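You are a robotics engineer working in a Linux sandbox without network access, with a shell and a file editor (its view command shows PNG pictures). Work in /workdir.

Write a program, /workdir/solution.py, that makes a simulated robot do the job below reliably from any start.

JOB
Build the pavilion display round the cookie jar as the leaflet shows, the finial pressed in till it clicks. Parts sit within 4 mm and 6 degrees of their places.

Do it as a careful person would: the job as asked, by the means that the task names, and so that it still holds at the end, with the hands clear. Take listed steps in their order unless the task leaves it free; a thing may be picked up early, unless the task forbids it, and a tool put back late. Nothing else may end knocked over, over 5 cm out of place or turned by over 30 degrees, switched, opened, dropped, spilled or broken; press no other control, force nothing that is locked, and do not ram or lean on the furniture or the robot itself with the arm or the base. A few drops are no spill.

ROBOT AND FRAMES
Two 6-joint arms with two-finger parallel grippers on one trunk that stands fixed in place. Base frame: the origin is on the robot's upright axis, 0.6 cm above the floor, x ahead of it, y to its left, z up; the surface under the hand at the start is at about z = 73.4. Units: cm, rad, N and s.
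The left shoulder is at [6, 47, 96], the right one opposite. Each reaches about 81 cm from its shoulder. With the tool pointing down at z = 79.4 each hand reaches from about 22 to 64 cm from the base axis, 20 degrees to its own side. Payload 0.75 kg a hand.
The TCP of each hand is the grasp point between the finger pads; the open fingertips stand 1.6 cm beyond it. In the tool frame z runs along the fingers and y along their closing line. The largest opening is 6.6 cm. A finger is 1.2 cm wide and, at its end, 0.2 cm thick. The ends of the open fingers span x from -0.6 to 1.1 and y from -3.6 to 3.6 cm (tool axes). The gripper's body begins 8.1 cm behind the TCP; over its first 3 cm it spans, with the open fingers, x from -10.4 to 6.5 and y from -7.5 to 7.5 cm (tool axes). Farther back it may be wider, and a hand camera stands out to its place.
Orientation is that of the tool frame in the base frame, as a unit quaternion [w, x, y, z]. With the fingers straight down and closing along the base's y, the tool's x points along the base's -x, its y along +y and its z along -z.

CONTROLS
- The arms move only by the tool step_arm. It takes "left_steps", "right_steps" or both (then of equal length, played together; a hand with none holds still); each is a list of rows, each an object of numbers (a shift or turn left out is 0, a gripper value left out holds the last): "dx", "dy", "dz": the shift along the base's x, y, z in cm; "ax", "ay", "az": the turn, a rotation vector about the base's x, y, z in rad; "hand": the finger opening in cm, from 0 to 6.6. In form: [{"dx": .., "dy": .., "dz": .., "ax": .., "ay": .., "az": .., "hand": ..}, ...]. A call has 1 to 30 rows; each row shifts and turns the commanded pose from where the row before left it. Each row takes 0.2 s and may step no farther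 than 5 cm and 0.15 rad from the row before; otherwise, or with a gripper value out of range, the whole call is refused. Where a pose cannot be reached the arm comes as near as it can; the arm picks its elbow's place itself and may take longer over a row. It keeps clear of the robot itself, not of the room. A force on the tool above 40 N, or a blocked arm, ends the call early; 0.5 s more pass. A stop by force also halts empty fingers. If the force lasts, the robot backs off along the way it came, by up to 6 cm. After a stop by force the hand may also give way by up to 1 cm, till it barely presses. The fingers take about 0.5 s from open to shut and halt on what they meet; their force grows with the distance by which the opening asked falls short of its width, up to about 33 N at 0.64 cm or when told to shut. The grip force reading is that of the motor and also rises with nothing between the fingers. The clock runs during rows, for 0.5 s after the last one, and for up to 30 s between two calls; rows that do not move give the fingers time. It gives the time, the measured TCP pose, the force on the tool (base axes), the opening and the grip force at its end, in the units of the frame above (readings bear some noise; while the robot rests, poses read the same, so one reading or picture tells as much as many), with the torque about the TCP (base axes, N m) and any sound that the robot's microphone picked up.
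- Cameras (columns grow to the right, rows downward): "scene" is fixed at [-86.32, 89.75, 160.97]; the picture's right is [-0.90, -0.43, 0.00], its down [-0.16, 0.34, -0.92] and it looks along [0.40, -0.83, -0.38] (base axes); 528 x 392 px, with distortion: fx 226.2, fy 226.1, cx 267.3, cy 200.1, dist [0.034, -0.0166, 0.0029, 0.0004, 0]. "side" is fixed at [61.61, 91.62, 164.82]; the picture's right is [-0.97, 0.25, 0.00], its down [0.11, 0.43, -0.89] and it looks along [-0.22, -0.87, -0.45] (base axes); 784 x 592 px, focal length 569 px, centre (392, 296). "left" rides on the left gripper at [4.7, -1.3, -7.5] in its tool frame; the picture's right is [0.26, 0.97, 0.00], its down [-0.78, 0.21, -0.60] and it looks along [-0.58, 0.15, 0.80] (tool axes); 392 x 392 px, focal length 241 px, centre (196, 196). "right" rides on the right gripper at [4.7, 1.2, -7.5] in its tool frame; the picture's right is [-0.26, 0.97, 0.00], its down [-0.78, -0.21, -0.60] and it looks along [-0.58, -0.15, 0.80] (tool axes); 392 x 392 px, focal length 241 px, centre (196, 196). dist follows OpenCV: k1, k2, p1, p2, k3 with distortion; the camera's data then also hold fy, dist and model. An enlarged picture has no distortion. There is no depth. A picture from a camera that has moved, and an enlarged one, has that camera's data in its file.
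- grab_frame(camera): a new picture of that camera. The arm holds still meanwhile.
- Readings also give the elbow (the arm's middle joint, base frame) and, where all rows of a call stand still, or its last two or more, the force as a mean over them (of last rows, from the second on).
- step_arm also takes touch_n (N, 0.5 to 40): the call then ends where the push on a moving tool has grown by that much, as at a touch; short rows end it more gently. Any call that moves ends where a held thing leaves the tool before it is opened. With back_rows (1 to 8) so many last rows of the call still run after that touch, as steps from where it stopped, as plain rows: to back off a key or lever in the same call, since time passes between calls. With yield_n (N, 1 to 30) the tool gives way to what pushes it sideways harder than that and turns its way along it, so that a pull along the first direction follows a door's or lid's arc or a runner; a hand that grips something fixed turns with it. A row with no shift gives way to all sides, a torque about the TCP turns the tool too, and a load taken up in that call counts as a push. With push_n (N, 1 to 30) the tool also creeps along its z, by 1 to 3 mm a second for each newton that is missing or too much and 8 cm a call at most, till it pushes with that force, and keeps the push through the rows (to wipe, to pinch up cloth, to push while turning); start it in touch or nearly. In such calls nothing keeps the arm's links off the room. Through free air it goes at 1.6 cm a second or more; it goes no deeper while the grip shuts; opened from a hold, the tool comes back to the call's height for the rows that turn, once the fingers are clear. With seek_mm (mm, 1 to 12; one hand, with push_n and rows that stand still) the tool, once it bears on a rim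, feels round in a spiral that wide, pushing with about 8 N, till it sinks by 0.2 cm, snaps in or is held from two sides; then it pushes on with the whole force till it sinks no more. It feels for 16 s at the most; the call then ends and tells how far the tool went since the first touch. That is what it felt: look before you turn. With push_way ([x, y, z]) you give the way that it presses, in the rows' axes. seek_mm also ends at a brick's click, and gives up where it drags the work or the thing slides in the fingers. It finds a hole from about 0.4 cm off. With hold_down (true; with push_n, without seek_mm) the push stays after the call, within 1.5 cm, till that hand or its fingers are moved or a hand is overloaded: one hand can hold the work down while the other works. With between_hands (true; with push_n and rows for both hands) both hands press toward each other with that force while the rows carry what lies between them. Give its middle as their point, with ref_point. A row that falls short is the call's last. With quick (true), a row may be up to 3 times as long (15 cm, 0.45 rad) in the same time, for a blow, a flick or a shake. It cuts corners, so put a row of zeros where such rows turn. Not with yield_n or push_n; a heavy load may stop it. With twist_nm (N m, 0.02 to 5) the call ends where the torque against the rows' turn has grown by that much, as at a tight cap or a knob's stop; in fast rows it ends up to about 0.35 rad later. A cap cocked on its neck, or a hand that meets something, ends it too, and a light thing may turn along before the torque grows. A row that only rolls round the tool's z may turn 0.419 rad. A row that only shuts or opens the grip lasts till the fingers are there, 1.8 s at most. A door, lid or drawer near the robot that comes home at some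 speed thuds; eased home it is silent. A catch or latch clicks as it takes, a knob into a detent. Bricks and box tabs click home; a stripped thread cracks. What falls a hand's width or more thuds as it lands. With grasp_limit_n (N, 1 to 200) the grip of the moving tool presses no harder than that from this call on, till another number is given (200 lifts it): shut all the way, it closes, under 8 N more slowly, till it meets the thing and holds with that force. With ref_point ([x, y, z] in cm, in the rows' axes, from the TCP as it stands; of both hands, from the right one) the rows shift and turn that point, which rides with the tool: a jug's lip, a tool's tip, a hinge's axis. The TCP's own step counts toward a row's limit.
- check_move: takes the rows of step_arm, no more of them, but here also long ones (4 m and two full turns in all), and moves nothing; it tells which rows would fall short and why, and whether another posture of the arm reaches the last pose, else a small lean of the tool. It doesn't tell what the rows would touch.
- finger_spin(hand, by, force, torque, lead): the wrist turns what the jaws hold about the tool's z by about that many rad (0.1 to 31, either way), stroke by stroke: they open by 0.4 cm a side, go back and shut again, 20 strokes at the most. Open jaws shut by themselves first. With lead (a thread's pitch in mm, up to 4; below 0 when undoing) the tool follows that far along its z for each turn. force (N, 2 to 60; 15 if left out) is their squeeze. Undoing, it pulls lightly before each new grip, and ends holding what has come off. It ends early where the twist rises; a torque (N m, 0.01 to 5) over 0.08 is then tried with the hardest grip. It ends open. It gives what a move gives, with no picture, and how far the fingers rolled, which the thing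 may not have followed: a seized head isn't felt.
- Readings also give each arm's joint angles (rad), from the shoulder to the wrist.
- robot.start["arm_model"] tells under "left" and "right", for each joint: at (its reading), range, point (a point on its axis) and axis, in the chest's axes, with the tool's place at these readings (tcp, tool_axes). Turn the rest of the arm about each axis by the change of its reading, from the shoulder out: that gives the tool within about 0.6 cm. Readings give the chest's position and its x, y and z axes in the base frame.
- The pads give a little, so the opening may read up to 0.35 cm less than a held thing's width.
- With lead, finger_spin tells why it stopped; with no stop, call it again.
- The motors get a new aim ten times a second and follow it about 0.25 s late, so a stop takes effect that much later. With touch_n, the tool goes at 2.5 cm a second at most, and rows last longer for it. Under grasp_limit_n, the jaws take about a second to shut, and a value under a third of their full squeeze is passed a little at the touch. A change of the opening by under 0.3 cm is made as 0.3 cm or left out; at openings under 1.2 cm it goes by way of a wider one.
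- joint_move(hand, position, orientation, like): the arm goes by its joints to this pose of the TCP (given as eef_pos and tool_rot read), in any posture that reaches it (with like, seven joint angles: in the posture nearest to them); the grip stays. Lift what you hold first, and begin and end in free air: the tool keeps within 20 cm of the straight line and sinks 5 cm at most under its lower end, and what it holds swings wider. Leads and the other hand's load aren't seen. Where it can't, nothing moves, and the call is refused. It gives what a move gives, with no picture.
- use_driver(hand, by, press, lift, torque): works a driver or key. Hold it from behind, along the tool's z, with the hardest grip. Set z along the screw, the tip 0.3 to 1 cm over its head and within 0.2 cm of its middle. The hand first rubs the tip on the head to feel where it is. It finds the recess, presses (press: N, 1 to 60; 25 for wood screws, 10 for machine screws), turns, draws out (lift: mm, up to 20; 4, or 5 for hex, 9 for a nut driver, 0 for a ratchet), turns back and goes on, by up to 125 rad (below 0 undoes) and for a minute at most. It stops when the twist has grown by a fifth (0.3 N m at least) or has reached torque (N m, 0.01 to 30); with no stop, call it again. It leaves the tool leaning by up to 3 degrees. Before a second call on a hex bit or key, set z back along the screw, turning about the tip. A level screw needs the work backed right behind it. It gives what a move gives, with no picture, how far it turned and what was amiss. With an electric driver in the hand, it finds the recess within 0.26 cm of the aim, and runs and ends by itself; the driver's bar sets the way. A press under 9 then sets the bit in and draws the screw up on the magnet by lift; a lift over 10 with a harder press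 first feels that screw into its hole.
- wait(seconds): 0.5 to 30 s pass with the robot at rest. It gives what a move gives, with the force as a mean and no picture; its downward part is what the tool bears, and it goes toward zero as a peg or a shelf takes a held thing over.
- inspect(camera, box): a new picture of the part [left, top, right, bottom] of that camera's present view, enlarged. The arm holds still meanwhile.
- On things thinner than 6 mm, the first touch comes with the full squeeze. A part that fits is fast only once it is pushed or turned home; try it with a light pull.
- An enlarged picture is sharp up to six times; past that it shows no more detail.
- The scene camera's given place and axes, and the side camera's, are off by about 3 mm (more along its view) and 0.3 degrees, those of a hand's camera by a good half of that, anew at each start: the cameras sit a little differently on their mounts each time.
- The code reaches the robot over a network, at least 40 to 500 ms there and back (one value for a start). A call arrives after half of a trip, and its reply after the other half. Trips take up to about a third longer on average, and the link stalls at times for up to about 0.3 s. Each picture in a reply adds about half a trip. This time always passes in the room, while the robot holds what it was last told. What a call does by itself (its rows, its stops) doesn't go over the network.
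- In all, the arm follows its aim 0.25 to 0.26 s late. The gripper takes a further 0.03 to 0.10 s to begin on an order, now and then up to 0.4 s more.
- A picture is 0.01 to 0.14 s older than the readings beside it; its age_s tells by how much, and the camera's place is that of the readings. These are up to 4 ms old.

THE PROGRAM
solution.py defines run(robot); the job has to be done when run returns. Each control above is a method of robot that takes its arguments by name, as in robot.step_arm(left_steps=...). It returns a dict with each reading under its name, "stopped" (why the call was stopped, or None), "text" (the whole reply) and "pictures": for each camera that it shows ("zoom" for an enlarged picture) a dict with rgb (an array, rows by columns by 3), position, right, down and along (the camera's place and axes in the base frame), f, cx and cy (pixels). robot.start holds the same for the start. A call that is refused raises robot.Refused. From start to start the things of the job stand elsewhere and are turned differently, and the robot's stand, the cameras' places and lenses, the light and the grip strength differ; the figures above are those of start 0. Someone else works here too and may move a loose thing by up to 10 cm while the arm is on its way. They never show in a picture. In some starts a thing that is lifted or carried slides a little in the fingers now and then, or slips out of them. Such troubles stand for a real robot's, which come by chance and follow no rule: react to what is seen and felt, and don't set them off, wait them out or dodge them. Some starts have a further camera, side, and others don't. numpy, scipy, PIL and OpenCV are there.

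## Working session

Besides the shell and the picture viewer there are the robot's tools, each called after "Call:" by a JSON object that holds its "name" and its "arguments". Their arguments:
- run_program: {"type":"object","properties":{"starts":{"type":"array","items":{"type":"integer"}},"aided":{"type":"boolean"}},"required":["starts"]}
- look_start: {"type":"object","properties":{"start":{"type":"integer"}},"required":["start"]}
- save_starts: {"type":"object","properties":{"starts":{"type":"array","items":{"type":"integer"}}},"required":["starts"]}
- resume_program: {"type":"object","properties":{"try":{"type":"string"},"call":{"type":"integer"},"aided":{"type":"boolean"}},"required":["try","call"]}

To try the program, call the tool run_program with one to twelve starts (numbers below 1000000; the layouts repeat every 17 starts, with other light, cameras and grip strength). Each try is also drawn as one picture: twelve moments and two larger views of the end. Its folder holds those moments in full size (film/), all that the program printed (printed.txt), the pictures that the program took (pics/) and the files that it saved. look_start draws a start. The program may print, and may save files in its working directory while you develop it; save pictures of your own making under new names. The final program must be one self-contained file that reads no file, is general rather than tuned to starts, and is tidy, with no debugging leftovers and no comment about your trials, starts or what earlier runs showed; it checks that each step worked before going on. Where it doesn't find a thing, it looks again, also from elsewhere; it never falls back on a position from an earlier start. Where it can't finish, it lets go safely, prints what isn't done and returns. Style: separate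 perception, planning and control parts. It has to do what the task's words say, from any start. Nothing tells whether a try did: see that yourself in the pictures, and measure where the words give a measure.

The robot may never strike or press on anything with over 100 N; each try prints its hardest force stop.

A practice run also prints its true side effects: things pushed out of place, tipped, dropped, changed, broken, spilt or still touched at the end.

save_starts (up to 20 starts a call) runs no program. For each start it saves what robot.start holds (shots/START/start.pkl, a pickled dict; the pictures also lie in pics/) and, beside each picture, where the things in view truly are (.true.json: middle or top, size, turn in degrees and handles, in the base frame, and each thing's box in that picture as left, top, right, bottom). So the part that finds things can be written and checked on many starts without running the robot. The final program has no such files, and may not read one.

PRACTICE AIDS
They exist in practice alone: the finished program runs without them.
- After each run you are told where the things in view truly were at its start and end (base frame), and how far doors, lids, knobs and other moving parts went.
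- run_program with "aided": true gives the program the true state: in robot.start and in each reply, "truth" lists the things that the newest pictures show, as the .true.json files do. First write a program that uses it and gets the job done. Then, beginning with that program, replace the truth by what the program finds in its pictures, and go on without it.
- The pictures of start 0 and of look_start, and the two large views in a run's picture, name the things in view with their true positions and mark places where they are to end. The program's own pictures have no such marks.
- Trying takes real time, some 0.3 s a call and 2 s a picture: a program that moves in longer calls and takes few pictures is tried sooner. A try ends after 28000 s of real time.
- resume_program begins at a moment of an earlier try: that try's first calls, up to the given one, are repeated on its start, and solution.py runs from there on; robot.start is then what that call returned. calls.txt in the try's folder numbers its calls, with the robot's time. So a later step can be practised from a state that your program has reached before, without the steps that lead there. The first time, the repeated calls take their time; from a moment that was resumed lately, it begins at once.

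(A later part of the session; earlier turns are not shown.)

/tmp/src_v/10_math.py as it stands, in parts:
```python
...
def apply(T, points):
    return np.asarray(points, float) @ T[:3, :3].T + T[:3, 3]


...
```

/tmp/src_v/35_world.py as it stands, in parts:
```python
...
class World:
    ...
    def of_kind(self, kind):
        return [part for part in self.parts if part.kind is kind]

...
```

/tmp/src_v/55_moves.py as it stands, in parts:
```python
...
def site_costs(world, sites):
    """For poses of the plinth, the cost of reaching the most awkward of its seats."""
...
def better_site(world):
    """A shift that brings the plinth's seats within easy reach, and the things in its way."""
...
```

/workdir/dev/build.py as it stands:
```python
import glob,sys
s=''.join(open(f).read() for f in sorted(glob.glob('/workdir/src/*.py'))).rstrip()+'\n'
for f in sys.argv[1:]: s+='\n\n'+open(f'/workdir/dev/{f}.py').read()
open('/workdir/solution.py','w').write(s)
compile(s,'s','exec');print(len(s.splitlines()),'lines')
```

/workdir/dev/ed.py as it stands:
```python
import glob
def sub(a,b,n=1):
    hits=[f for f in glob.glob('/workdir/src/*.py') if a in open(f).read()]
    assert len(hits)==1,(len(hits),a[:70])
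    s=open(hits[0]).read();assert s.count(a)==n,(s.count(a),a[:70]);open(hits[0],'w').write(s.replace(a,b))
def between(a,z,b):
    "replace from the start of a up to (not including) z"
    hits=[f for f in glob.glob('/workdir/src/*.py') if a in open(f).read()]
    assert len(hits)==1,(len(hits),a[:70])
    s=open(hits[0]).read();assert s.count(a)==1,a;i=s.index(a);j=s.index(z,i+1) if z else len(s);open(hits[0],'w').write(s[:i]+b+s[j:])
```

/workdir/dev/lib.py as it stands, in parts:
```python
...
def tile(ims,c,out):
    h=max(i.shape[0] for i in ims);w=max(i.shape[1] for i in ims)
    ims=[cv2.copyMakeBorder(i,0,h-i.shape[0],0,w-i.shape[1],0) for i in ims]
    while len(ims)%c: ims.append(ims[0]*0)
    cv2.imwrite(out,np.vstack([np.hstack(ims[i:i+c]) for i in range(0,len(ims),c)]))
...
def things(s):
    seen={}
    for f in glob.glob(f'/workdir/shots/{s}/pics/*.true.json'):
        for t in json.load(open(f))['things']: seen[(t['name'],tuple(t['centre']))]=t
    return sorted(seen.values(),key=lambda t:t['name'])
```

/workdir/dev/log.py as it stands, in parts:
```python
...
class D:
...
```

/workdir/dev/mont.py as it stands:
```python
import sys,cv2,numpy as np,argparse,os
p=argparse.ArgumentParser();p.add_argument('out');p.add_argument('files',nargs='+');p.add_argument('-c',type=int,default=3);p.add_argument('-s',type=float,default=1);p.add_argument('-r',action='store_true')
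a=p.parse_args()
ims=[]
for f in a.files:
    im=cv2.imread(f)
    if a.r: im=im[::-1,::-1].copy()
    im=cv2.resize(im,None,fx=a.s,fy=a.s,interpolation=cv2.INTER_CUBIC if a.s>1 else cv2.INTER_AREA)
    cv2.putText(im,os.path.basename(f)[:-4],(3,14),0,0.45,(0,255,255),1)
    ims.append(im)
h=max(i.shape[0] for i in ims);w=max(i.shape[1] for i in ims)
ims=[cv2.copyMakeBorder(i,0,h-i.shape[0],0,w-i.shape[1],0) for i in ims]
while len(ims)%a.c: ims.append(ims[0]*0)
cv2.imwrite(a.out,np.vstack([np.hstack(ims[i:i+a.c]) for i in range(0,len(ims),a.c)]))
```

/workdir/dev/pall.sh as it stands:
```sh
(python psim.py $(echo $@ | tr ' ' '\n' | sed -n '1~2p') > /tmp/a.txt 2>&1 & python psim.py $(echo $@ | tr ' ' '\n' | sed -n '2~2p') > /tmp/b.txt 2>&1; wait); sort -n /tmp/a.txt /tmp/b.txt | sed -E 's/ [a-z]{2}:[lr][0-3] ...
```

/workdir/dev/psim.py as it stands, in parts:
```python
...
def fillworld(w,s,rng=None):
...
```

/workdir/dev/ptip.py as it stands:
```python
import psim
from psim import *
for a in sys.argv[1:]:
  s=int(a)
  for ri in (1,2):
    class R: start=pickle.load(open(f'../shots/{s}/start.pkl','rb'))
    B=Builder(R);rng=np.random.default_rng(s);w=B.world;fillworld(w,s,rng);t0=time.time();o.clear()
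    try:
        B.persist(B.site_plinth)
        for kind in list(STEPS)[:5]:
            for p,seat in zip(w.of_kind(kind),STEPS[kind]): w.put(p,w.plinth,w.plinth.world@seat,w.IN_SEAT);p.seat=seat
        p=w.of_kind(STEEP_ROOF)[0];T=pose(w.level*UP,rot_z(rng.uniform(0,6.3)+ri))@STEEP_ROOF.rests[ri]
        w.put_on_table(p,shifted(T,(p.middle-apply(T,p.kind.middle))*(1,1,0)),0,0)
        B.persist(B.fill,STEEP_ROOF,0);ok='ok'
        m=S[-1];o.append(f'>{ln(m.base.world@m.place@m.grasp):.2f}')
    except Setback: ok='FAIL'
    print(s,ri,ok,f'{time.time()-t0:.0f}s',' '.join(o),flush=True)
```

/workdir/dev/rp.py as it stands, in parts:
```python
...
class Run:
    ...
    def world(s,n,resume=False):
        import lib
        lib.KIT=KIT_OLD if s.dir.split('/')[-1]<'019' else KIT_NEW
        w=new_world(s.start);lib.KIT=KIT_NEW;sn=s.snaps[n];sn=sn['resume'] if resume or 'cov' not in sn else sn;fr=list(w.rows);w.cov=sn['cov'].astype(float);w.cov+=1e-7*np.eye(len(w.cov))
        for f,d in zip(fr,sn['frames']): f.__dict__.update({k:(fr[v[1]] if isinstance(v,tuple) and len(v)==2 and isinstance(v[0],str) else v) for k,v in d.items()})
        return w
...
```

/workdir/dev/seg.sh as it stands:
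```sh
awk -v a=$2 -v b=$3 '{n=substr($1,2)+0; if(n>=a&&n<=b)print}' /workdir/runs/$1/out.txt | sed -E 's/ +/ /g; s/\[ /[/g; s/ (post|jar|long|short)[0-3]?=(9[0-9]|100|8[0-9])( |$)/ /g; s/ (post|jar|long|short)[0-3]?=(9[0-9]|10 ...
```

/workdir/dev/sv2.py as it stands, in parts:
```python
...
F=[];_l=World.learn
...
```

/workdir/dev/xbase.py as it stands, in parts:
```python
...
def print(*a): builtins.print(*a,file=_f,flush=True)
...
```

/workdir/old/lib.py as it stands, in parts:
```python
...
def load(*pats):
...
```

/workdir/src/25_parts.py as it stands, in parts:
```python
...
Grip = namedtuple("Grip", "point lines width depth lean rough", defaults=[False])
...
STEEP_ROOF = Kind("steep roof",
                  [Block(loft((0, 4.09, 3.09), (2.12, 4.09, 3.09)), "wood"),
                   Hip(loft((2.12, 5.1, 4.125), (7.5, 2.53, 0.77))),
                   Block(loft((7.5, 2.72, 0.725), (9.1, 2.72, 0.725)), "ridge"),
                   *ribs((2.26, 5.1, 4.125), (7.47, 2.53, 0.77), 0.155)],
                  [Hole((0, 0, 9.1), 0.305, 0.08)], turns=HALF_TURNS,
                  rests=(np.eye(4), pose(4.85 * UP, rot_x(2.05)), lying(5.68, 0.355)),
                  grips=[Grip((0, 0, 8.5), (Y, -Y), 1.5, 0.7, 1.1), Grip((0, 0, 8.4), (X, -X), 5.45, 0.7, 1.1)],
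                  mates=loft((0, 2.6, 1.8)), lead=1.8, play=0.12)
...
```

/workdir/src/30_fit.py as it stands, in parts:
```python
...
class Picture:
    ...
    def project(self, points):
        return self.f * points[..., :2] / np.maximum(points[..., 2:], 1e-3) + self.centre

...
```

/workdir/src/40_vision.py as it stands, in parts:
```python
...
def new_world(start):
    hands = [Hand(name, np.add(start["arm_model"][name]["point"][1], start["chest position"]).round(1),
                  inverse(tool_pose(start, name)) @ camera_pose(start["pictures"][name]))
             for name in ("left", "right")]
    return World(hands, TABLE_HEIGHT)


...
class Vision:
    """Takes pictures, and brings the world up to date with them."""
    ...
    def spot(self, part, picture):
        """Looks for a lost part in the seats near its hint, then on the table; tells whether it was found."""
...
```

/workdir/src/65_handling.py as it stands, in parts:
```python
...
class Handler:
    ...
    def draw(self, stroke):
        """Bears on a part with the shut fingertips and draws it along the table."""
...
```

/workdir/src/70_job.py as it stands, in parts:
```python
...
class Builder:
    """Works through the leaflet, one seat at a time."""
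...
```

```bash
cd /workdir/dev; cut -c1-240 sv2.py; cat > t35.py <<'E'
from rp import *
R=Run('027_start121449');ims=[]
for n in (615,617,621,623,625,627,629):
    w,pic=R.pic(n);V=Vision(None,w);V.zoom=lambda *a:pic
    p=w.of_kind(STEEP_ROOF)[0];t=time.time();F=[]
    o=Vision._best_fit
    V._best_fit=lambda *a:(F.append(o(V,*a)),F[-1])[1]
    r=V.spot(p,pic);print(n,r,[(round(f.support,2),f.sought) for f in F],p.middle,np.degrees(np.arccos(p.world[2,:3])).round(),f'{time.time()-t:.1f}s')
    if F:
        f=max(F,key=lambda f:f.merit);im=draw(pic,[f],4);c=(pic.project(apply(f.pose,f.shape.middle))*4).astype(int);im=cv2.copyMakeBorder(im,170,170,170,170,0);ims.append(im[c[1]:c[1]+340,c[0]:c[0]+340])
tile(ims,4,'/tmp/m.png')
E
python t35.py
```

```text
from rp import *
def errs(world,truth):
    o=[];E=[]
    for p in world.parts:
        if p.kind is POST: continue
        if not p.known: o.append(p.kind.name+' LOST');continue
        c=[true_pose(t) for t in truth if kind_of(t) is p.kind]
        if not c: continue
        T=min(c,key=lambda T:norm(T[:3,3]-p.world[:3,3]));T=p.kind.nearest_copy(T,p.world);E.append((p,twist_to(T,p.world)))
    m=np.median([e[:2] for p,e in E],0)
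    for p,e in E:
        if p.kind is not LEAFLET and (norm(e[:2]-m)>.9 or norm(e[3:])>.12): o.append(f"{p.kind.name} BAD {norm(e[:2]-m):.1f}/{np.degrees(norm(e[3:])):.0f}")
    return '; '.join(o)
F=[];_l=World.learn
def learn(s,f,c,fit): F.append(fit);_l(s,f,c,fit)
World.learn=learn
_t=Vision.track
def tr(s,p,pic):
    r=_t(s,p,pic)
    if r is False: L.append(f'!{p.kind.name[:6]}')
    return r
Vision.track=tr
_s=Vision.spot
def sp(s,p,pic):
    r=_s(s,p,pic)
    if r and p.kind in TOLD_BY_HOLES: L.append(f'{i}{p.kind.name[:2].upper()}{F[-1].support*100:.0f}h{F[-1].holes:.0f}')
    return r
Vision.spot=sp
Z=[];A=[];_b=Vision._best_fit;_i=Fit.__init__
def ini(s,*a): _i(s,*a);A.append(s)
Fit.__init__=ini
def bf(s,p,G,pic,o):
    A.clear();r=_b(s,p,G,pic,o)
    if os.environ.get('K','#') in p.kind.name and r.support>.72:
        print(' ',i,round(pic.f),[f'{x.support:.2f}/{x.sought}/h{x.holes:.0f}/s{x.strength:.2f}'+'*'*(x is r) for x in A]);Z.append(draw(pic,[r],1))
    return r
Vision._best_fit=bf
for name in sys.argv[1:]:
    R=Run(name);end=int([l for l in open(R.dir+'/out.txt') if 'SURVEYED' in l][0].split(']')[0][1:]);ns=[n for n in sorted(R.files) if n<=end]
    world=new_world(R.start);L=[];t=time.time();groups=[]
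    for n in ns:
        d=dict(R.snaps[n]['cam'],rgb=cv2.imread(R.files[n])[...,::-1],n=n,h=R.snaps[n]['hand'],q=[h.readings for h in R.world(n).hands])
        if groups and np.allclose(groups[-1][0]['q'],d['q']): groups[-1].append(d)
        else: groups.append([d])
    class Rb:
        start=R.start
        def grab_frame(s,camera): return {'pictures':{camera:g[0]}}
        def inspect(s,camera,box):
            e=g[0];k=392/(box[2]-box[0]);o=dict(f=e['f']*k,cx=(e['cx']-box[0])*k,cy=(e['cy']-box[1])*k,rgb=np.zeros((392,392,3),np.uint8))
            for z in sorted(g,key=lambda z:z['f']):
                s=o['f']/z['f'];cv2.warpAffine(np.ascontiguousarray(z['rgb']),np.array([[s,0,o['cx']-.5-s*(z['cx']-.5)],[0,s,o['cy']-.5-s*(z['cy']-.5)]]),(392,392),o['rgb'],cv2.INTER_CUBIC,cv2.BORDER_TRANSPARENT)
            return {'pictures':{'zoom':o}}
    v=Vision(Rb(),world)
    for i,g in enumerate(groups):
        for h,q in zip(world.hands,g[0]['q']): world.move(h,q)
        v.review(v.shoot(world.hands[g[0]['h']=='right']))
    W=R.world(max(R.files));lf=world.of_kind(LEAFLET)[0];LF=W.of_kind(LEAFLET)[0]
    e=twist_to(LF.world,lf.world) if lf.known and LF.known else np.full(6,np.nan)
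    if world.holder.known and W.holder.known and norm(world.holder.middle-W.holder.middle)<2: e[:3]-=world.holder.middle-W.holder.middle
    print(name,f'{world.level-W.level:.2f} {len(world.riders(None))} {norm(e[:2]):.2f} {np.degrees(e[5]):.1f} {np.degrees(max(np.abs(a.offsets-b.offsets).max() for a,b in zip(world.hands,W.hands))):.2f} {time.time()-t:.0f}',*[l for l in L i
615 True [(np.float64(0.86), 84), (np.float64(0.86), 84)] [ 25.416 -71.527  77.503] [ 90.  27. 117.] 0.7s
617 True [(np.float64(0.87), 84), (np.float64(0.87), 84)] [ 25.319 -71.349  77.509] [ 90.  27. 117.] 0.7s
621 True [(np.float64(0.79), 77), (np.float64(0.79), 77)] [ 25.342 -71.522  77.522] [ 90.  27. 117.] 0.7s
623 True [(np.float64(0.89), 83), (np.float64(0.89), 83)] [ 25.377 -71.488  77.521] [ 90.  27. 117.] 1.0s
625 True [(np.float64(0.88), 79), (np.float64(0.88), 79)] [ 25.409 -71.488  77.51 ] [ 90.  27. 117.] 0.9s
627 True [(np.float64(0.73), 78), (np.float64(0.73), 78)] [ 25.354 -71.53   77.509] [ 90.  27. 117.] 0.7s
629 True [(np.float64(0.89), 72), (np.float64(0.89), 72)] [ 25.211 -71.698  77.556] [ 90.  27. 117.] 0.8s
```

View /tmp/m.png

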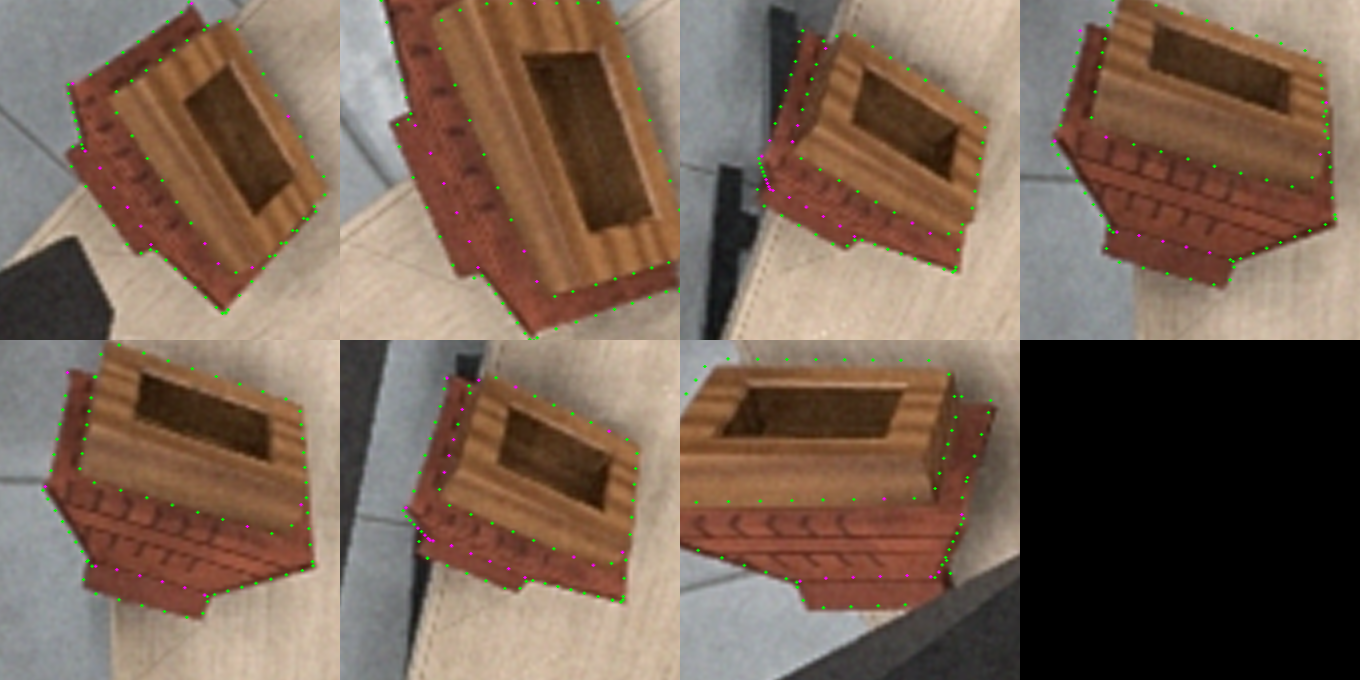

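```bash
cd /workdir/dev; (python sv2.py $(cd ../runs; ls -d 026_*) > /tmp/a.txt 2>&1 & python sv2.py $(cd ../runs; ls -d 027_*) > /tmp/b.txt 2>&1; wait); cut -c1-150 /tmp/a.txt /tmp/b.txt; sed -n '608,618p' ../runs/027_start121449/calls.txt | cut -c1-120
cat > mkrs.py <<'E'
from rp import *
import base64
R=Run(sys.argv[1]);sn=R.snaps[int(sys.argv[2])];sn=sn.get('resume',sn);sn={k:sn[k] for k in('cov','frames','arms','gains','brink')};sn['cov']=sn['cov'].astype(float)+1e-7*np.eye(len(sn['cov']))
open('rs.py','w').write(f"D.state,D.start=pickle.loads(zlib.decompress(base64.b64decode('{base64.b64encode(zlib.compress(pickle.dumps((sn,R.start)))).decode()}')))\nD.maxset=8\n")
E
python mkrs.py 027_start121449 615; python build.py log rs
```

```text
026_start157212 -0.04 0 0.12 0.4 0.25 10
026_start3988 -0.02 0 0.14 0.1 0.43 7
026_start428074 -0.08 0 0.10 -0.2 0.38 9
026_start537386 -0.09 0 0.21 0.1 0.19 11
026_start553580 -0.03 0 0.10 -0.1 0.28 10
026_start564233 0.15 0 0.19 0.2 0.26 7
026_start620214 0.04 0 0.26 0.1 0.28 8
026_start694454 -0.02 0 0.15 0.0 0.46 8
026_start794646 0.16 0 0.04 0.1 0.37 8
026_start801562 0.14 0 0.09 0.0 0.59 11
026_start811655 -0.13 0 0.11 0.1 0.27 11
026_start84136 0.13 0 0.22 0.2 0.31 8
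027_start1025 -0.04 1 0.10 0.0 0.18 11
027_start121449 -0.20 0 0.20 0.1 0.88 9
027_start278122 -0.02 0 0.28 0.3 0.28 9
027_start305683 0.03 0 0.15 -0.0 0.28 9
027_start347982 -0.14 0 0.07 0.0 0.62 10
027_start517846 -0.05 0 0.14 -0.0 0.55 11
027_start53898 0.00 0 0.21 0.0 0.35 11
027_start553098 -0.04 1 nan nan 0.32 9 !leafle
027_start620214 0.09 0 0.24 0.2 0.27 9
027_start692378 -0.10 0 0.23 0.3 0.32 10
027_start794646 0.03 0 0.08 0.0 0.32 8
027_start84136 0.15 0 0.33 0.2 0.40 7
608 891.7 s step_arm
609 891.9 s grab_frame
610 894.6 s step_arm
611 897.0 s step_arm
612 897.9 s joint_move
613 900.0 s step_arm
614 902.0 s step_arm
615 902.2 s grab_frame
616 904.4 s step_arm
617 904.6 s grab_frame
618 907.4 s step_arm
2531 lines
```

Call:
{"name": "resume_program", "arguments": {"try": "027_start121449", "call": 615}}

```text
start 121449: the program ran to its end; ended at 1094 s after 132 calls; force stops 0; side effects: none; picture: runs/028_start121449/film.png
truly, at the start (base frame, cm): pavilion plinth middle [35.9, -26.2, 76.0], turned -1.0 degrees; post middle [29.7, 7.1, 83.2], turned -91.0 degrees; post middle [29.6, 2.6, 83.2], turned -91.0 degrees; post middle [29.6, -1.9, 83.2], turned -91.0 degrees; post middle [29.5, -6.4, 83.2], turned -91.0 degrees; cookie jar middle [30.0, -47.4, 77.5], turned -59.0 degrees; long beam middle [63.6, -23.4, 75.4], turned -45.0 degrees; long beam middle [66.8, -5.1, 75.4], turned 74.0 degrees; short beam middle [51.2, -9.2, 75.4], turned -138.0 degrees; short beam middle [51.1, 4.2, 75.4], turned 7.0 degrees; wide roof middle [51.8, -57.6, 77.3], turned 54.0 degrees; steep roof middle [29.7, -62.7, 79.2], turned 153.0 degrees; finial middle [52.1, -33.4, 75.4], turned 107.0 degrees; post holder middle [29.6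, -1.9, 75.8], turned -91.0 degrees
truly, at the end (base frame, cm): pavilion plinth middle [36.0, -26.2, 76.0], turned -1.0 degrees; post middle [28.9, -29.9, 83.6], turned -162.0 degrees; post middle [29.1, -19.9, 83.6], turned -104.0 degrees; post middle [43.1, -20.1, 83.6], turned -137.0 degrees; post middle [42.9, -30.1, 83.6], turned -120.0 degrees; cookie jar middle [36.0, -24.9, 79.5], turned -26.0 degrees; long beam middle [36.0, -30.0, 88.2], turned 179.0 degrees; long beam middle [36.1, -20.0, 88.2], turned 179.0 degrees; short beam middle [43.0, -25.1, 89.8], turned -91.0 degrees; short beam middle [29.0, -24.9, 89.8], turned -91.0 degrees; wide roof middle [36.0, -25.1, 93.3], turned -1.0 degrees; steep roof middle [36.0, -25.0, 98.8], turned -1.0 degrees; finial middle [36.0, -25.0, 104.5], turned 165.0 degrees
The pavilion is built, and the finial has clicked in.
```

```bash
cd /workdir; cut -c1-210 runs/028_start121449/out.txt | head -70
```

```text
[0] SEARCH steep [ 29.83 -62.87  95.46]
[3]   see #2r leafle=87w #2SPOT:steep91/240
[3] PICK steep right cost 5.3 lean 0.90>1.15 open 6.6 at [ 25.34 -71.38  77.52] to plinth [ 0.   0.  19.6] t=904 real=8 cpu=7
[5]   see #5r plinth=62w/0.79 wide?56 steep=94w/0.65 long0=98 short0=69 short1?36
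[6]     settle True 1 [-0.06 -0.08 -0.02]
[8]     glide -0.05 2 [-0.09  0.06 -0.04] [  3.  -10.7  -7.1]
[9]   see #9r plinth=62w wide=63 steep=95w short0=62
[12]     glide 0.15 3 [ 0.07 -0.1   0.15] [ 0.6 -3.2  2.2]
[13]   held 5.56
[16]     glide 0.01 3 [-0.03  0.11 -0.01] [ 0.2 -0.8 -6.8]
[16] SET steep right cost 5.3 lean 0.90>1.15 open 6.6 at [ 25.3  -71.95  78.78] to plinth [ 0.   0.  19.6] t=930 real=22 cpu=7
[17]   see #17r steep=97w/0.09
[21]   anchor left [-0.1  -1.24  0.73  0.57 -1.64 -0.62]
[23]   see #23l plinth=96w/0.16 leafle=88w wide=97 steep=90w/0.36
[24]     glide -0.00 1 [-0.15  0.03  0.03] [ 7.8  0.4 -1.7]
[26]   see #26l plinth=95w wide=99 post2=100 steep=90w/0.16 #25r plinth=96w wide=97 steep=99w/0.03
[26]   misfit [-0.21  0.05  4.97] [-0.2   0.05  4.97] [-0.22  0.03  4.99] [-0.2   0.03  4.98] inhand [-0.04  0.01  0.2   0.    0.02  0.  ]
[28]     glide 0.10 2 [-0.11 -0.02  0.1 ] [0.5 1.1 3.1]
[30]   see #30l plinth=94w wide=95 post2=100 steep=94w/0.11 #29r plinth=100w wide=100 steep=99w/0.05
[30]   misfit [-0.09 -0.07  2.33] [-0.08 -0.07  2.37] [-0.09 -0.08  2.34] [-0.08 -0.08  2.37] inhand [-0.1   0.    0.27  0.    0.01 -0.  ]
[32]     glide 0.12 2 [-0.12  0.01  0.11] [ 1.1 -1.   3.2]
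[34]   see #34l plinth=95w wide=97 post2=100 steep=96w/0.02 #33r plinth=100w wide=100 steep=99w/0.04
[34]   misfit [-0.11 -0.06  1.43] [-0.1  -0.06  1.46] [-0.11 -0.07  1.42] [-0.1  -0.07  1.45] inhand [-0.1   0.    0.26  0.    0.01 -0.  ]
[38]     glide 0.13 4 [0.01 0.01 0.13] [-8.7 -0.8  5.5]
[38]   letgo [ 0.07  0.05 -0.09] [ 0.06  0.05 -0.11] [ 0.07  0.07 -0.12] [ 0.06  0.07 -0.14]
[43]     glide -0.07 3 [-0.02 -0.06  0.03] [ 1.3  0.5 -6.3]
[45]   see #45l plinth=92w wide=98 post2=100 #44r plinth=96w/0.17 wide=98
[45]   see #45l steep=95/0.20 #44r steep=99 #45l steep=95 #44r steep=99
[45]   DONE [ 0.08  0.02 -0.02 -0.   -0.   -0.  ]
[45] PICK finial right cost 2.2 lean 0.60>0.97 open 3.8 at [ 52.54 -33.43  75.48] to plinth [-0.  -0.  28.7] t=973 real=181 cpu=11
[49]   see #49r plinth=65w finial=100w
[51]     glide 0.13 2 [ 0.06 -0.05  0.13] [ 1.8 -0.7  3.6]
[52]   see #52r plinth=82w finial=100w
[56]     glide -0.06 4 [-0.15 -0.02 -0.05] [-8.7 -3.7  7.9]
[57]     settle True 1 [-0.04 -0.   -0.08]
[58]   held 1.44
[61]     glide -0.02 3 [0.08 0.04 0.02] [ 4.9  1.1 -6.1]
[61] SET finial right cost 2.2 lean 0.60>0.97 open 3.8 at [ 52.75 -33.35  76.8 ] to plinth [-0.  -0.  28.7] t=1000 real=196 cpu=12
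[62]   see #62r finial=97w/0.09
[66]   see #66l plinth=85w wide=92 steep=88 holder=86w post1=100 long1?28 jar=87 finial=91w/0.05
[66]     glide 0.30 0 [-0.08  0.01 -0.28] [2.  2.  2.4]
[68]   see #68l plinth=97w wide=100 steep=96 finial=86w/0.04 #67r plinth=97w/0.17 steep=96 finial=92w/0.01
[68]   misfit [-0.11 -0.03  3.66] inhand [ 0.09 -0.02 -0.21 -0.   -0.01  0.01]
[70]     glide -0.07 2 [-0.08 -0.08 -0.08] [-0.2  0.1  3.3]
[72]   see #72l plinth=96w/0.15 wide=100 steep=96 finial=89w/0.11 #71r plinth=95w wide=100 steep=92 finial=92w/0.01
[72]   misfit [-0.08 -0.09  1.4 ] inhand [ 0.09 -0.02 -0.18 -0.01 -0.01  0.01]
[76]     settle True 4 [-0.06 -0.02  0.01]
[79]     glide 0.01 3 [0.01 0.06 0.02] [-1.7  0.5  3.7]
[81]   see #81l plinth=96w wide=100 steep=97 finial=83w/0.09 #80r plinth=93w wide=100 steep=92 finial=93w/0.02
[81]   misfit [-0.03  0.08  0.5 ] inhand [ 0.11 -0.02 -0.22 -0.   -0.01  0.01]
[85]     glide 0.30 4 [ 0.03 -0.05  0.3 ] [1.9 4.  6. ]
[85]   letgo [ 0.05 -0.01  0.05]
[95]   press False 1.47 -0.03/0.0:9 -0.01/0.0:12 -0.01/0.1:15 0.01/0.0:14 0.11/0.1:12 0.12/0.1:12 0.28/0.1:14 0.28/0.0:17 0.35/0.1:20 0.35/0.1:5
[100]     glide -0.14 3 [-0.14 -0.06  0.04] [ 2.4  1.8 -6.7]
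[102]   see #102l plinth=93w wide=100 steep=98 #101r plinth=95w wide=100 steep=96
[102]   see #102l finial=99/0.17 #101r finial=97/0.16 #102l finial=98 #101r finial=96
[102]   DONE [ 0.05 -0.01  0.04 -0.    0.    0.  ]
[102] PRESS finial right cost 0.0 lean 0.00>0.00 open 3.0 at [ 36.39 -24.78 104.65] to plinth [-0.  -0.  28.7] t=1050 real=518 cpu=14
[106]   see #106r plinth=95w/0.30 wide=100 steep=69 holder=100w finial=94
[108]     glide -0.03 2 [ 0.05  0.02 -0.04] [9.7 6.9 5.6]
[109]   see #109r plinth=92w wide=99 steep=70 holder=100w finial=89
[113]     glide 0.13 4 [ 0.02 -0.04  0.13] [ 1.2 -0.4  4.3]
[117]     glide 0.90 3 [ 0.02 -0.05  0.97] [6.6 4.5 4.7]
[125] !! step_arm None ['heard: snap']
[126]   press True 0.88 0.04/0.1:10 0.02/0.0:12 0.06/0.0:14 0.05/0.0:15 0.05/0.0:14 0.13/0.2:8 0.13/0.2:9 0.28/0.1:12 0.20/0.1:11
[131]     glide -0.02 3 [0.   0.   0.02] [-8.9 -6.  -6.7]
[132] BELIEF [('plinth', [36.43, -24.92, 76.12]), ('leafle', [79.68, -64.31, 87.92]), ('wide', [36.34, -24.97, 93.44]), ('steep', [36.34, -24.89, 98.82]), ('holder', [29.98, -1.95, 75.92]), ('post0', [29.36, -2
[132] END t=1094 real=808 cpu=14
```

View /workdir/runs/028_start121449/film.png

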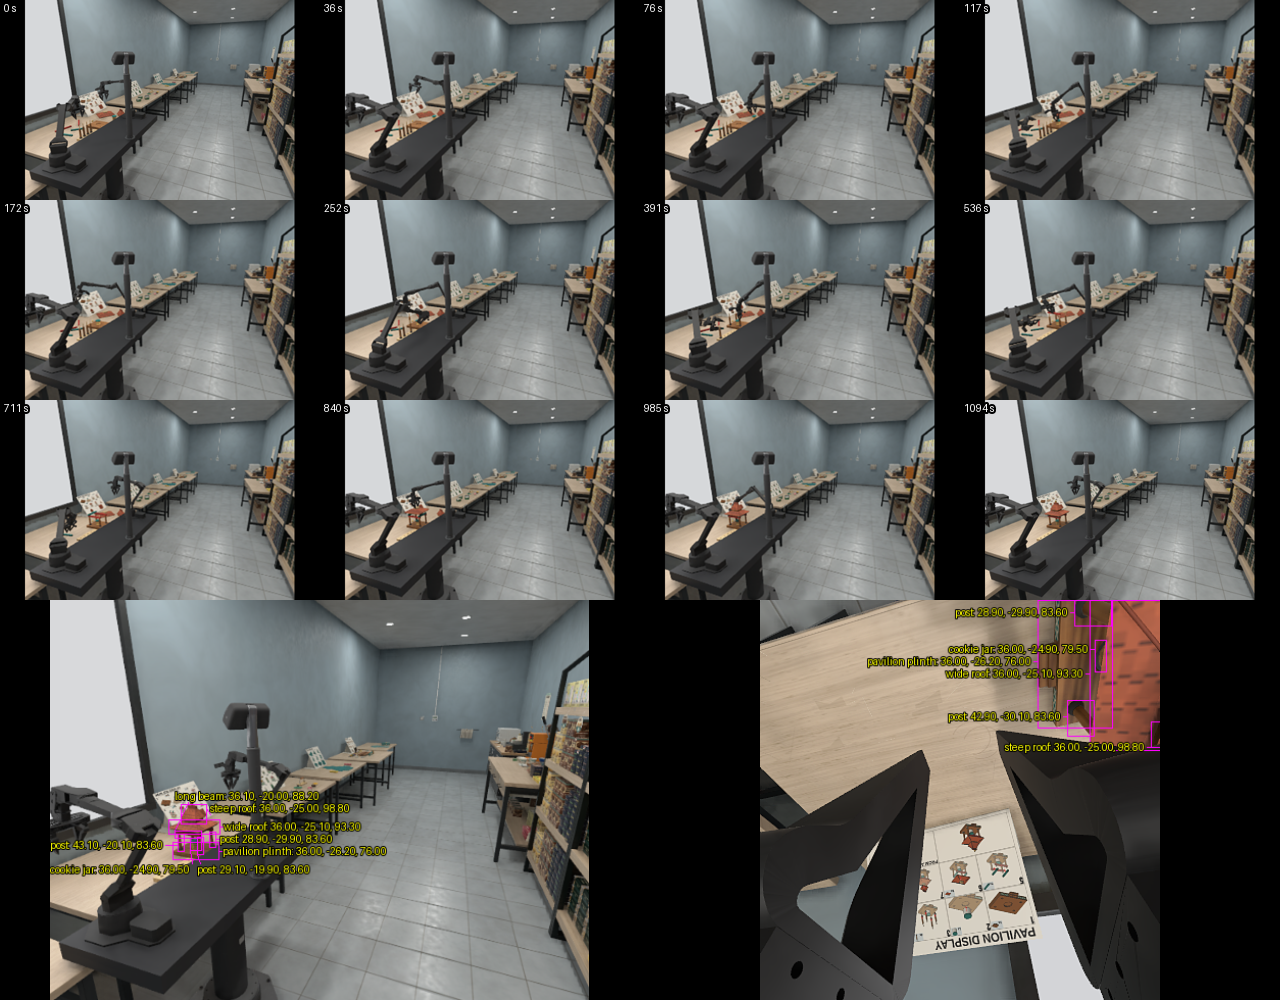

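```bash
cd /workdir/dev; timeout 570 sh pall.sh 0 1 2 3 4 22 6 7 8 9 10 11 12 13 14 15 16 | cut -c1-230
```

```text
0 ok 40s . DRAW-sh:r[-6. -5.] . . lo:r6(0.6)* . sh:r6(0.2)* . fi:l7(0.3>0.3)* fi:r3(0.8>0.8) PRESS:r0(0.15)
Trying again, because no cookie jar can be brought to its seat.
Trying again, because no cookie jar can be brought to its seat.
Trying again, because no cookie jar can be brought to its seat.
Trying again, because no cookie jar can be brought to its seat.
Trying again, because no cookie jar can be brought to its seat.
Trying again, because no cookie jar can be brought to its seat.
1 ok 41s . DRAW-lo:r[-7. -3.] DRAW-lo:l[-6.  5.] . . lo:r8(0.3)* . sh:l7(0.2)* . fi:r2(0.6>1.0) PRESS:r0(0.15)
2 ok 51s st:r0(0.0)* lo:r2(0.5)* DRAW-pl:r[-14.  -6.] . DRAW-sh:l[-6.  5.] . . lo:l4(0.1)* . sh:l5(0.5)* . fi:r4(0.0>1.6) PRESS:r2(1.05)
3 ok 31s . DRAW-sh:r[-7. -3.] . po:l4(0.9) lo:r4(0.7) lo:l5(0.5)* . sh:l4(0.6) sh:r5(0.7) . fi:r2(0.6>1.0) PRESS:r2(1.05)
4 ok 89s . DRAW-lo:r[-6. -5.] . . lo:l4(0.3)* . sh:r4(0.6) . fi:r7(0.3>0.3)* fi:r2(0.6>1.0) PRESS:r0(0.00)
6 ok 50s . . lo:l16(0.5)* lo:r10(0.6)* . . fi:l2(0.6>1.0) PRESS:r2(1.05)
7 ok 42s . DRAW-sh:l[-7.  3.] . . lo:l4(0.0)* . sh:l10(0.2)* sh:l4(0.9) . fi:l3(0.6>1.0) PRESS:r2(1.05)
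8 ok 39s . DRAW-sh:l[-6.  5.] . po:r5(1.1) po:l6(0.9) lo:l4(0.0)* . lo:l5(0.8) sh:l4(0.8) sh:l3(0.0)* . fi:l8(0.6>0.6)* fi:r3(0.3>1.3) PRESS:r2(1.05)
9 ok 33s . . lo:l6(0.1)* . lo:l5(0.0)* . sh:l5(0.1)* . sh:l10(0.8)* . fi:l6(0.0>0.0)* fi:r2(0.6>1.0) PRESS:r2(1.05)
10 ok 34s . DRAW-sh:r[-8. -3.] . . lo:r4(0.4) . sh:l9(0.6)* . fi:l6(0.1>0.1)* fi:r2(0.6>1.0) PRESS:r0(0.00)
11 ok 48s . sh:r6(0.3)* . . sh:r8(0.5)* . fi:l6(0.3>0.3)* fi:r2(0.6>1.0) PRESS:r0(0.00)
12 ok 89s . DRAW-sh:r[-3. -8.] sh:r4(0.5)* . po:l4(0.9) . lo:l7(0.1)* . sh:l4(0.8) . fi:r7(0.6>0.6)* fi:r2(0.6>1.0) PRESS:r0(0.15)
13 ok 27s . . lo:r5(0.8) sh:l3(0.0)* . sh:r5(0.8) . fi:r4(0.3>1.3) PRESS:r0(0.00)
14 ok 28s . DRAW-sh:l[-7.  4.] . lo:r5(0.8) . sh:l5(0.1)* . wi:r8(0.5)* . st:r4(1.1) fi:r3(0.3>1.3) PRESS:r2(1.20)
15 ok 36s . . lo:l4(0.1)* . lo:l4(0.3)* . sh:l4(0.3)* . sh:r6(0.8) . fi:r4(0.6>1.0) PRESS:r0(0.00)
16 ok 41s . sh:r7(0.6)* . po:r5(0.9) lo:l4(0.0)* . lo:l5(0.5)* . . fi:l9(0.3>0.3)* fi:l3(0.6>1.0) PRESS:r2(1.05)
22 FAIL 8s fi:r0(0.0>0.0)* DRAW-pl:r[-12.  -8.] <NO COOKIE JAR CAN BE BROUGHT TO ITS SEAT>
```

```bash
cd /workdir; sh dev/seg.sh 027_start620214 570 665 190 | grep -v '^\[[0-9]*\] see' | head -70
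```

```text
[571] misfit [-0.13 0.25 5.08] [-0.13 0.17 4.94] inhand [0.03 0.04 0.1 -0.03 -0.01 0.02]
[574] glide -0.61 3 [-0.12 0.07 -0.63] [-6.4 9.8 2. ]
[576] misfit [-0.19 0.06 2.24] [-0.2 -0.04 2.18] inhand [0.03 0.03 0.09 -0.04 -0.01 0.02]
[579] settle True 3 [-0.12 0.02 -0.06]
[582] glide 0.08 3 [0.01 -0.03 0.09] [4.2 -6.7 7.2]
[584] misfit [0.02 0.02 2.24] [0.01 0.04 1.79] inhand [-0.03 0.03 0.09 -0.04 0.05 0.03]
[584] RETRY short1
[587] glide 0.06 3 [-0.03 -0.09 -0.06] [-12.2 17.7 -3.1]
[589] misfit [0.04 0.06 3.91] [0.03 0. 3.44] inhand [-0.05 0.03 0.1 -0.04 0.05 0.03]
[590] glide -0.11 1 [0.01 0.12 -0.12] [13.1 -19.9 -0.1]
[592] misfit [-0.03 0.08 2.82] [-0.03 0.09 2.71] inhand [-0.04 0.02 0.09 -0.05 0.05 0.03]
[599] glide -0.14 7 [0.11 0.07 -0.14] [-2. 3.6 5.8]
[601] misfit [0.12 0.1 2.22] [0.09 0.05 1.45] inhand [-0.13 0.04 0.08 -0.05 0.13 0.04]
[601] RETRY short1
[604] glide -0.02 3 [0. 0.05 0.02] [0.1 0. -5.6]
[606] misfit [0.11 0.21 4.39] [0.07 0.1 3.63] inhand [-0.13 0.05 0.12 -0.05 0.13 0.04]
[607] settle True 1 [0.06 0.16 -0.09]
[608] glide -0.00 1 [-0.09 -0.08 0.02] [2.4 -3. 5.1]
[610] misfit [0.25 0.16 2.75] [0.26 0.26 2.62] inhand [-0.19 0.13 0.41 -0.05 0.15 0.03]
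[617] settle True 7 [-0.01 -0.11 0.13]
[619] glide 0.08 2 [0.09 0.03 0.09] [5.1 -9.4 6.2]
[621] misfit [0.17 0.17 2.15] [0.17 0.11 2. ] inhand [-0.28 0.14 0.39 -0.05 0.17 0.04]
[621] RETRY short1
[624] glide 0.17 3 [0.12 0.13 -0.17] [-1.3 2. -6. ]
[626] misfit [0.14 0.32 3.65] [0.13 0.26 3.21] inhand [-0.14 0.16 0.35 -0.07 0.2 0.03]
[627] settle True 1 [-0.01 0.08 0.01]
[628] glide 0.19 1 [-0.08 -0.06 0.19] [2.3 -3.2 4.8]
[630] misfit [-0.01 -0.08 2.99] [-0.02 -0.23 3.26] inhand [-0.3 0.14 0.44 -0.06 0.17 0.04]
[633] settle True 3 [0.02 -0.02 0.15]
[642] glide 0.33 9 [0.09 -0.09 0.29] [-2.4 5.3 4.3]
[644] misfit [0.11 -0.06 2.14] [0.11 -0.14 2.2 ] inhand [-0.32 0.15 0.46 -0.06 0.17 0.04]
[644] RETRY short1
[647] glide -0.12 3 [-0.01 -0.04 0.12] [-0.5 2.1 -6.4]
[649] misfit [-0.08 -0.12 3.78] [-0.09 -0.29 3.85] inhand [-0.22 0.12 0.33 -0.06 0.17 0.05]
[650] settle True 1 [-0. -0.06 0.27]
[651] glide -0.21 1 [-0.12 0.12 -0.21] [1. -3.3 3.6]
[653] misfit [0.13 0.26 2.78] [0.13 0.29 2.69] inhand [-0.29 0.12 0.39 -0.06 0.17 0.05]
[655] glide 0.11 2 [0.07 -0.1 0.11] [11.1 -16.7 -1.1]
[657] misfit [0.08 0.29 1.89] [0.07 0.2 1.89] inhand [-0.2 0.12 0.28 -0.06 0.17 0.05]
[661] glide 0.14 4 [0.13 0.02 0.13] [-2.5 5.1 4. ]
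[661] letgo [0.13 0.03 -0.12] [0.13 0. -0.11]
```

```bash
cd /workdir/dev; cat stands.py | cut -c1-200; python stands.py 2>&1 | cut -c1-160 | grep -E '^(0|5|17|22|34|39|51|56|170000|170005|850000|850005) '
```

```text
from lib import *
S=sorted(map(int,os.listdir('../shots')),key=lambda s:(s%17,s));o={}
for s in S:
    f=lambda s:[true_pose(t) for t in things(s) if 'plinth' in t['name']]
    if not f(s): o.setdefault(s%17,[]).append(f'{s}:?');continue
    T=f(s%17)[0]@inverse(f(s)[0]);a=np.degrees(heading(T[:3,0]))
    o.setdefault(s%17,[]).append(f'{s}'+(f':[{T[0,3]:.0f},{T[1,3]:.0f},{a:.0f}deg]' if abs(a)>.5 or norm(T[:2,3])>.5 else ''))
for k,v in o.items(): print(k,*v)
0 0 17:[-5,0,45deg] 34:[-4,1,44deg] 51:[-5,0,45deg] 170000 850000:[-5,0,45deg]
5 5 22:[13,43,-45deg] 39 56:[13,43,-45deg] 170005:[13,43,-45deg] 850005:[13,43,-45deg]
```

```bash
cd /workdir/dev; timeout 560 sh pall.sh 17 5 34 56 | grep -v Trying | cut -c1-230; python mont.py /tmp/m.png /tmp/p17.png /tmp/p22.png ../shots/17/pics/000_scene.png ../shots/22/pics/000_scene.png -c 2 -s 1; python - <<'E'
from lib import *
for s in (17,22):
    print(s,[(t['name'][:8],np.round(t['centre'],0).tolist()) for t in things(s)])
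    st=pickle.load(open(f'../shots/{s}/start.pkl','rb'));print([h.shoulder for h in new_world(st).hands],st['chest axes'])
E
```

```text
5 ok 57s . DRAW-lo:r[-8.  1.] DRAW-sh:l[-8.  2.] fi:r5(0.1>0.1)* . po:r5(0.9) lo:r4(0.4) lo:l5(0.1)* . sh:l6(0.3)* . sh:l8(0.6)* . fi:r2(0.6>1.0) PRESS:r0(0.15)
17 FAIL 78s . far . far . far . far . far . far . far <NO SHORT BEAM CAN BE BROUGHT TO ITS SEAT>
34 FAIL 63s co:r4(0.5) far . far . far . far . far . far . far . far <NO SHORT BEAM CAN BE BROUGHT TO ITS SEAT>
56 FAIL 7s fi:r0(0.0>0.0)* DRAW-pl:r[-12.  -8.] <NO COOKIE JAR CAN BE BROUGHT TO ITS SEAT>
17 [('finial', [46.0, -35.0, 76.0]), ('long bea', [28.0, -48.0, 76.0]), ('long bea', [45.0, -39.0, 76.0]), ('pavilion', [15.0, -66.0, 76.0]), ('post', [34.0, -17.0, 83.0]), ('post', [30.0, -20.0, 83.0]), ('post', [27.0, -23.0, 83.0]), ('post', [24.0, -26.0, 83.0]), ('post hol', [27.0, -23.0, 76.0]), ('short be', [40.0, -62.0, 76.0]), ('steep ro', [-16.0, -73.0, 81.0]), ('wide roo', [-7.0, -84.0, 78.0])]
[array([ 6. , 47. , 97.6]), array([  6. , -46.9,  94.1])] [[1.0, 0.0001, 0.0029], [0.0, 0.9993, -0.0379], [-0.0029, 0.0379, 0.9993]]
22 [('cookie j', [83.0, -17.0, 77.0]), ('finial', [54.0, -30.0, 75.0]), ('long bea', [47.0, 7.0, 75.0]), ('long bea', [80.0, 1.0, 75.0]), ('pavilion', [67.0, -22.0, 76.0]), ('post', [33.0, 5.0, 83.0]), ('post', [36.0, 1.0, 83.0]), ('post', [38.0, -2.0, 83.0]), ('post', [41.0, -6.0, 83.0]), ('post hol', [38.0, -2.0, 75.0]), ('short be', [60.0, 5.0, 75.0]), ('short be', [54.0, 21.0, 75.0]), ('steep ro', [75.0, -54.0, 79.0]), ('wide roo', [86.0, -40.0, 77.0])]
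[array([ 6., 47., 96.]), array([  6., -47.,  96.])] [[1.0, -0.0001, 0.0], [0.0001, 1.0, 0.0], [0.0, 0.0, 1.0]]
```

View /tmp/m.png

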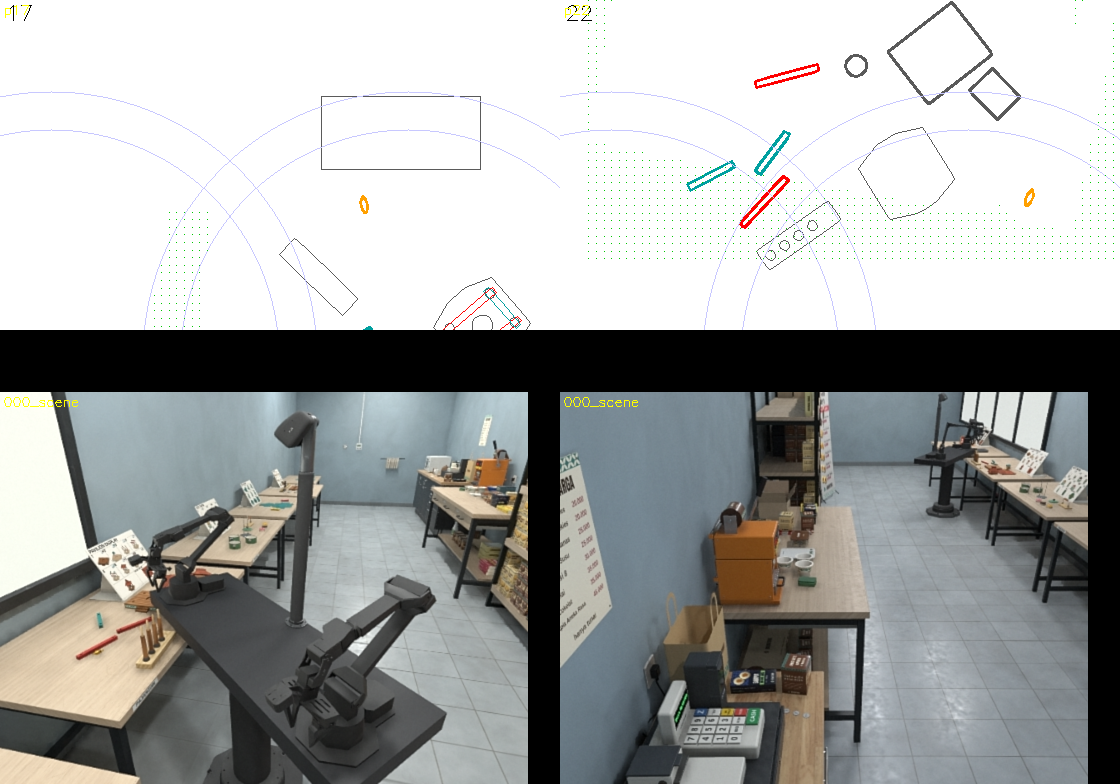

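```bash
cd /workdir/dev; (SRC=/workdir/old/src_027 python psim.py 14 48 170014 | grep -o 'wi:.*' > /tmp/a.txt & python psim.py 14 48 170014 | grep -o 'wi:.*' > /tmp/b.txt; wait); cat /tmp/a.txt; echo; cat /tmp/b.txt; grep -h 'PICK steep' ../runs/02[3467]*/out.txt | awk '{print $6,$8}' | sort | uniq -c | sort -k2 -n | tail -12; grep -c 'held thing left' ../runs/0*/out.txt | grep -v ':0'
```

```text
wi:r4(0.6) st:r2(0.8) fi:r3(0.6>1.0) PRESS:r2(1.05)
wi:r4(0.6) st:r2(0.6) fi:r3(0.6>1.0) PRESS:r2(1.05)
wi:r5(0.6) st:r2(0.6) fi:r3(0.6>1.0) PRESS:r2(1.05)

wi:r8(0.5)* wi:r3(0.8) st:r4(1.1) fi:r3(0.3>1.3) PRESS:r2(1.20)
wi:r8(0.5)* wi:r3(0.7) st:r4(1.1) fi:r3(0.3>1.3) PRESS:r2(1.20)
wi:r8(0.5)* wi:r4(0.8) st:r4(1.1) fi:r3(0.3>1.3) PRESS:r2(1.20)
      2 1.0 0.45>0.45
      1 1.2 0.30>0.29
      1 1.4 0.45>0.45
      1 1.5 0.45>0.45
      1 1.5 0.45>0.46
      1 1.5 0.60>0.60
      3 1.6 0.60>0.60
      2 1.7 0.60>0.60
      4 1.8 0.60>0.60
      4 2.1 0.75>0.75
      2 2.2 0.75>0.75
      1 4.5 0.00>0.00
../runs/016_start1/out.txt:1
../runs/017_start1/out.txt:1
../runs/018_start170013/out.txt:1
../runs/020_start1002/out.txt:2
../runs/021_start1023/out.txt:1
../runs/022_start1021/out.txt:2
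../runs/024_start358249/out.txt:1
../runs/026_start428074/out.txt:1
../runs/027_start121449/out.txt:1
../runs/027_start517846/out.txt:1
```

```bash
cd /workdir/dev; cat > /tmp/e.py <<'E'
from ed import *
sub("grips=[Grip((0, 0, 8.5), (Y, -Y), 1.5, 0.7, 1.1), Grip((0, 0, 8.4), (X, -X), 5.45, 0.7, 1.1)],","grips=[Grip((0, 0, 8.5), (Y, -Y), 1.5, 0.7, 0.8), Grip((0, 0, 8.4), (X, -X), 5.45, 0.7, 0.9)],")
E
PYTHONPATH=. python /tmp/e.py; cat > t36.py <<'E'
from psim import *
r=[]
for s in range(17):
    class R: start=pickle.load(open(f'../shots/{s}/start.pkl','rb'))
    B=Builder(R);w=B.world;fillworld(w,s,np.random.default_rng(s));r.append(f'{s}:{site_costs(w,w.plinth.world[None])[0]:.1f}{better_site(w)[0][:2]}'.replace('[0. 0.]',''))
print(*r)
E
SRC=/workdir/old/src_027 python t36.py; python t36.py;  (python ptip.py 0 2 4 6 8 10 12 14 16 > /tmp/a.txt 2>&1 & python ptip.py 1 3 5 7 9 11 13 15 > /tmp/b.txt 2>&1; wait); sort -n /tmp/a.txt /tmp/b.txt | grep FAIL
```

```text
0:0.6 1:0.3 2:inf[-14.  -6.] 3:2.8 4:0.3 5:0.3 6:0.5 7:1.6 8:1.3 9:1.4 10:0.3 11:0.3 12:0.3 13:0.3 14:inf[-4. -6.] 15:0.3 16:0.6
0:0.6 1:0.3 2:inf[-14.  -6.] 3:2.2 4:0.3 5:0.3 6:0.5 7:1.6 8:1.3 9:1.4 10:0.3 11:0.3 12:0.3 13:0.3 14:inf[-4. -6.] 15:0.3 16:0.6
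1 2 FAIL 3s <NO STEEP ROOF CAN BE BROUGHT TO ITS SEAT>
4 1 FAIL 7s <NO STEEP ROOF CAN BE BROUGHT TO ITS SEAT>
9 1 FAIL 7s <NO STEEP ROOF CAN BE BROUGHT TO ITS SEAT>
10 1 FAIL 4s <NO STEEP ROOF CAN BE BROUGHT TO ITS SEAT>
11 1 FAIL 7s <NO STEEP ROOF CAN BE BROUGHT TO ITS SEAT>
13 2 FAIL 2s <NO STEEP ROOF CAN BE BROUGHT TO ITS SEAT>
15 2 FAIL 2s <NO STEEP ROOF CAN BE BROUGHT TO ITS SEAT>
```

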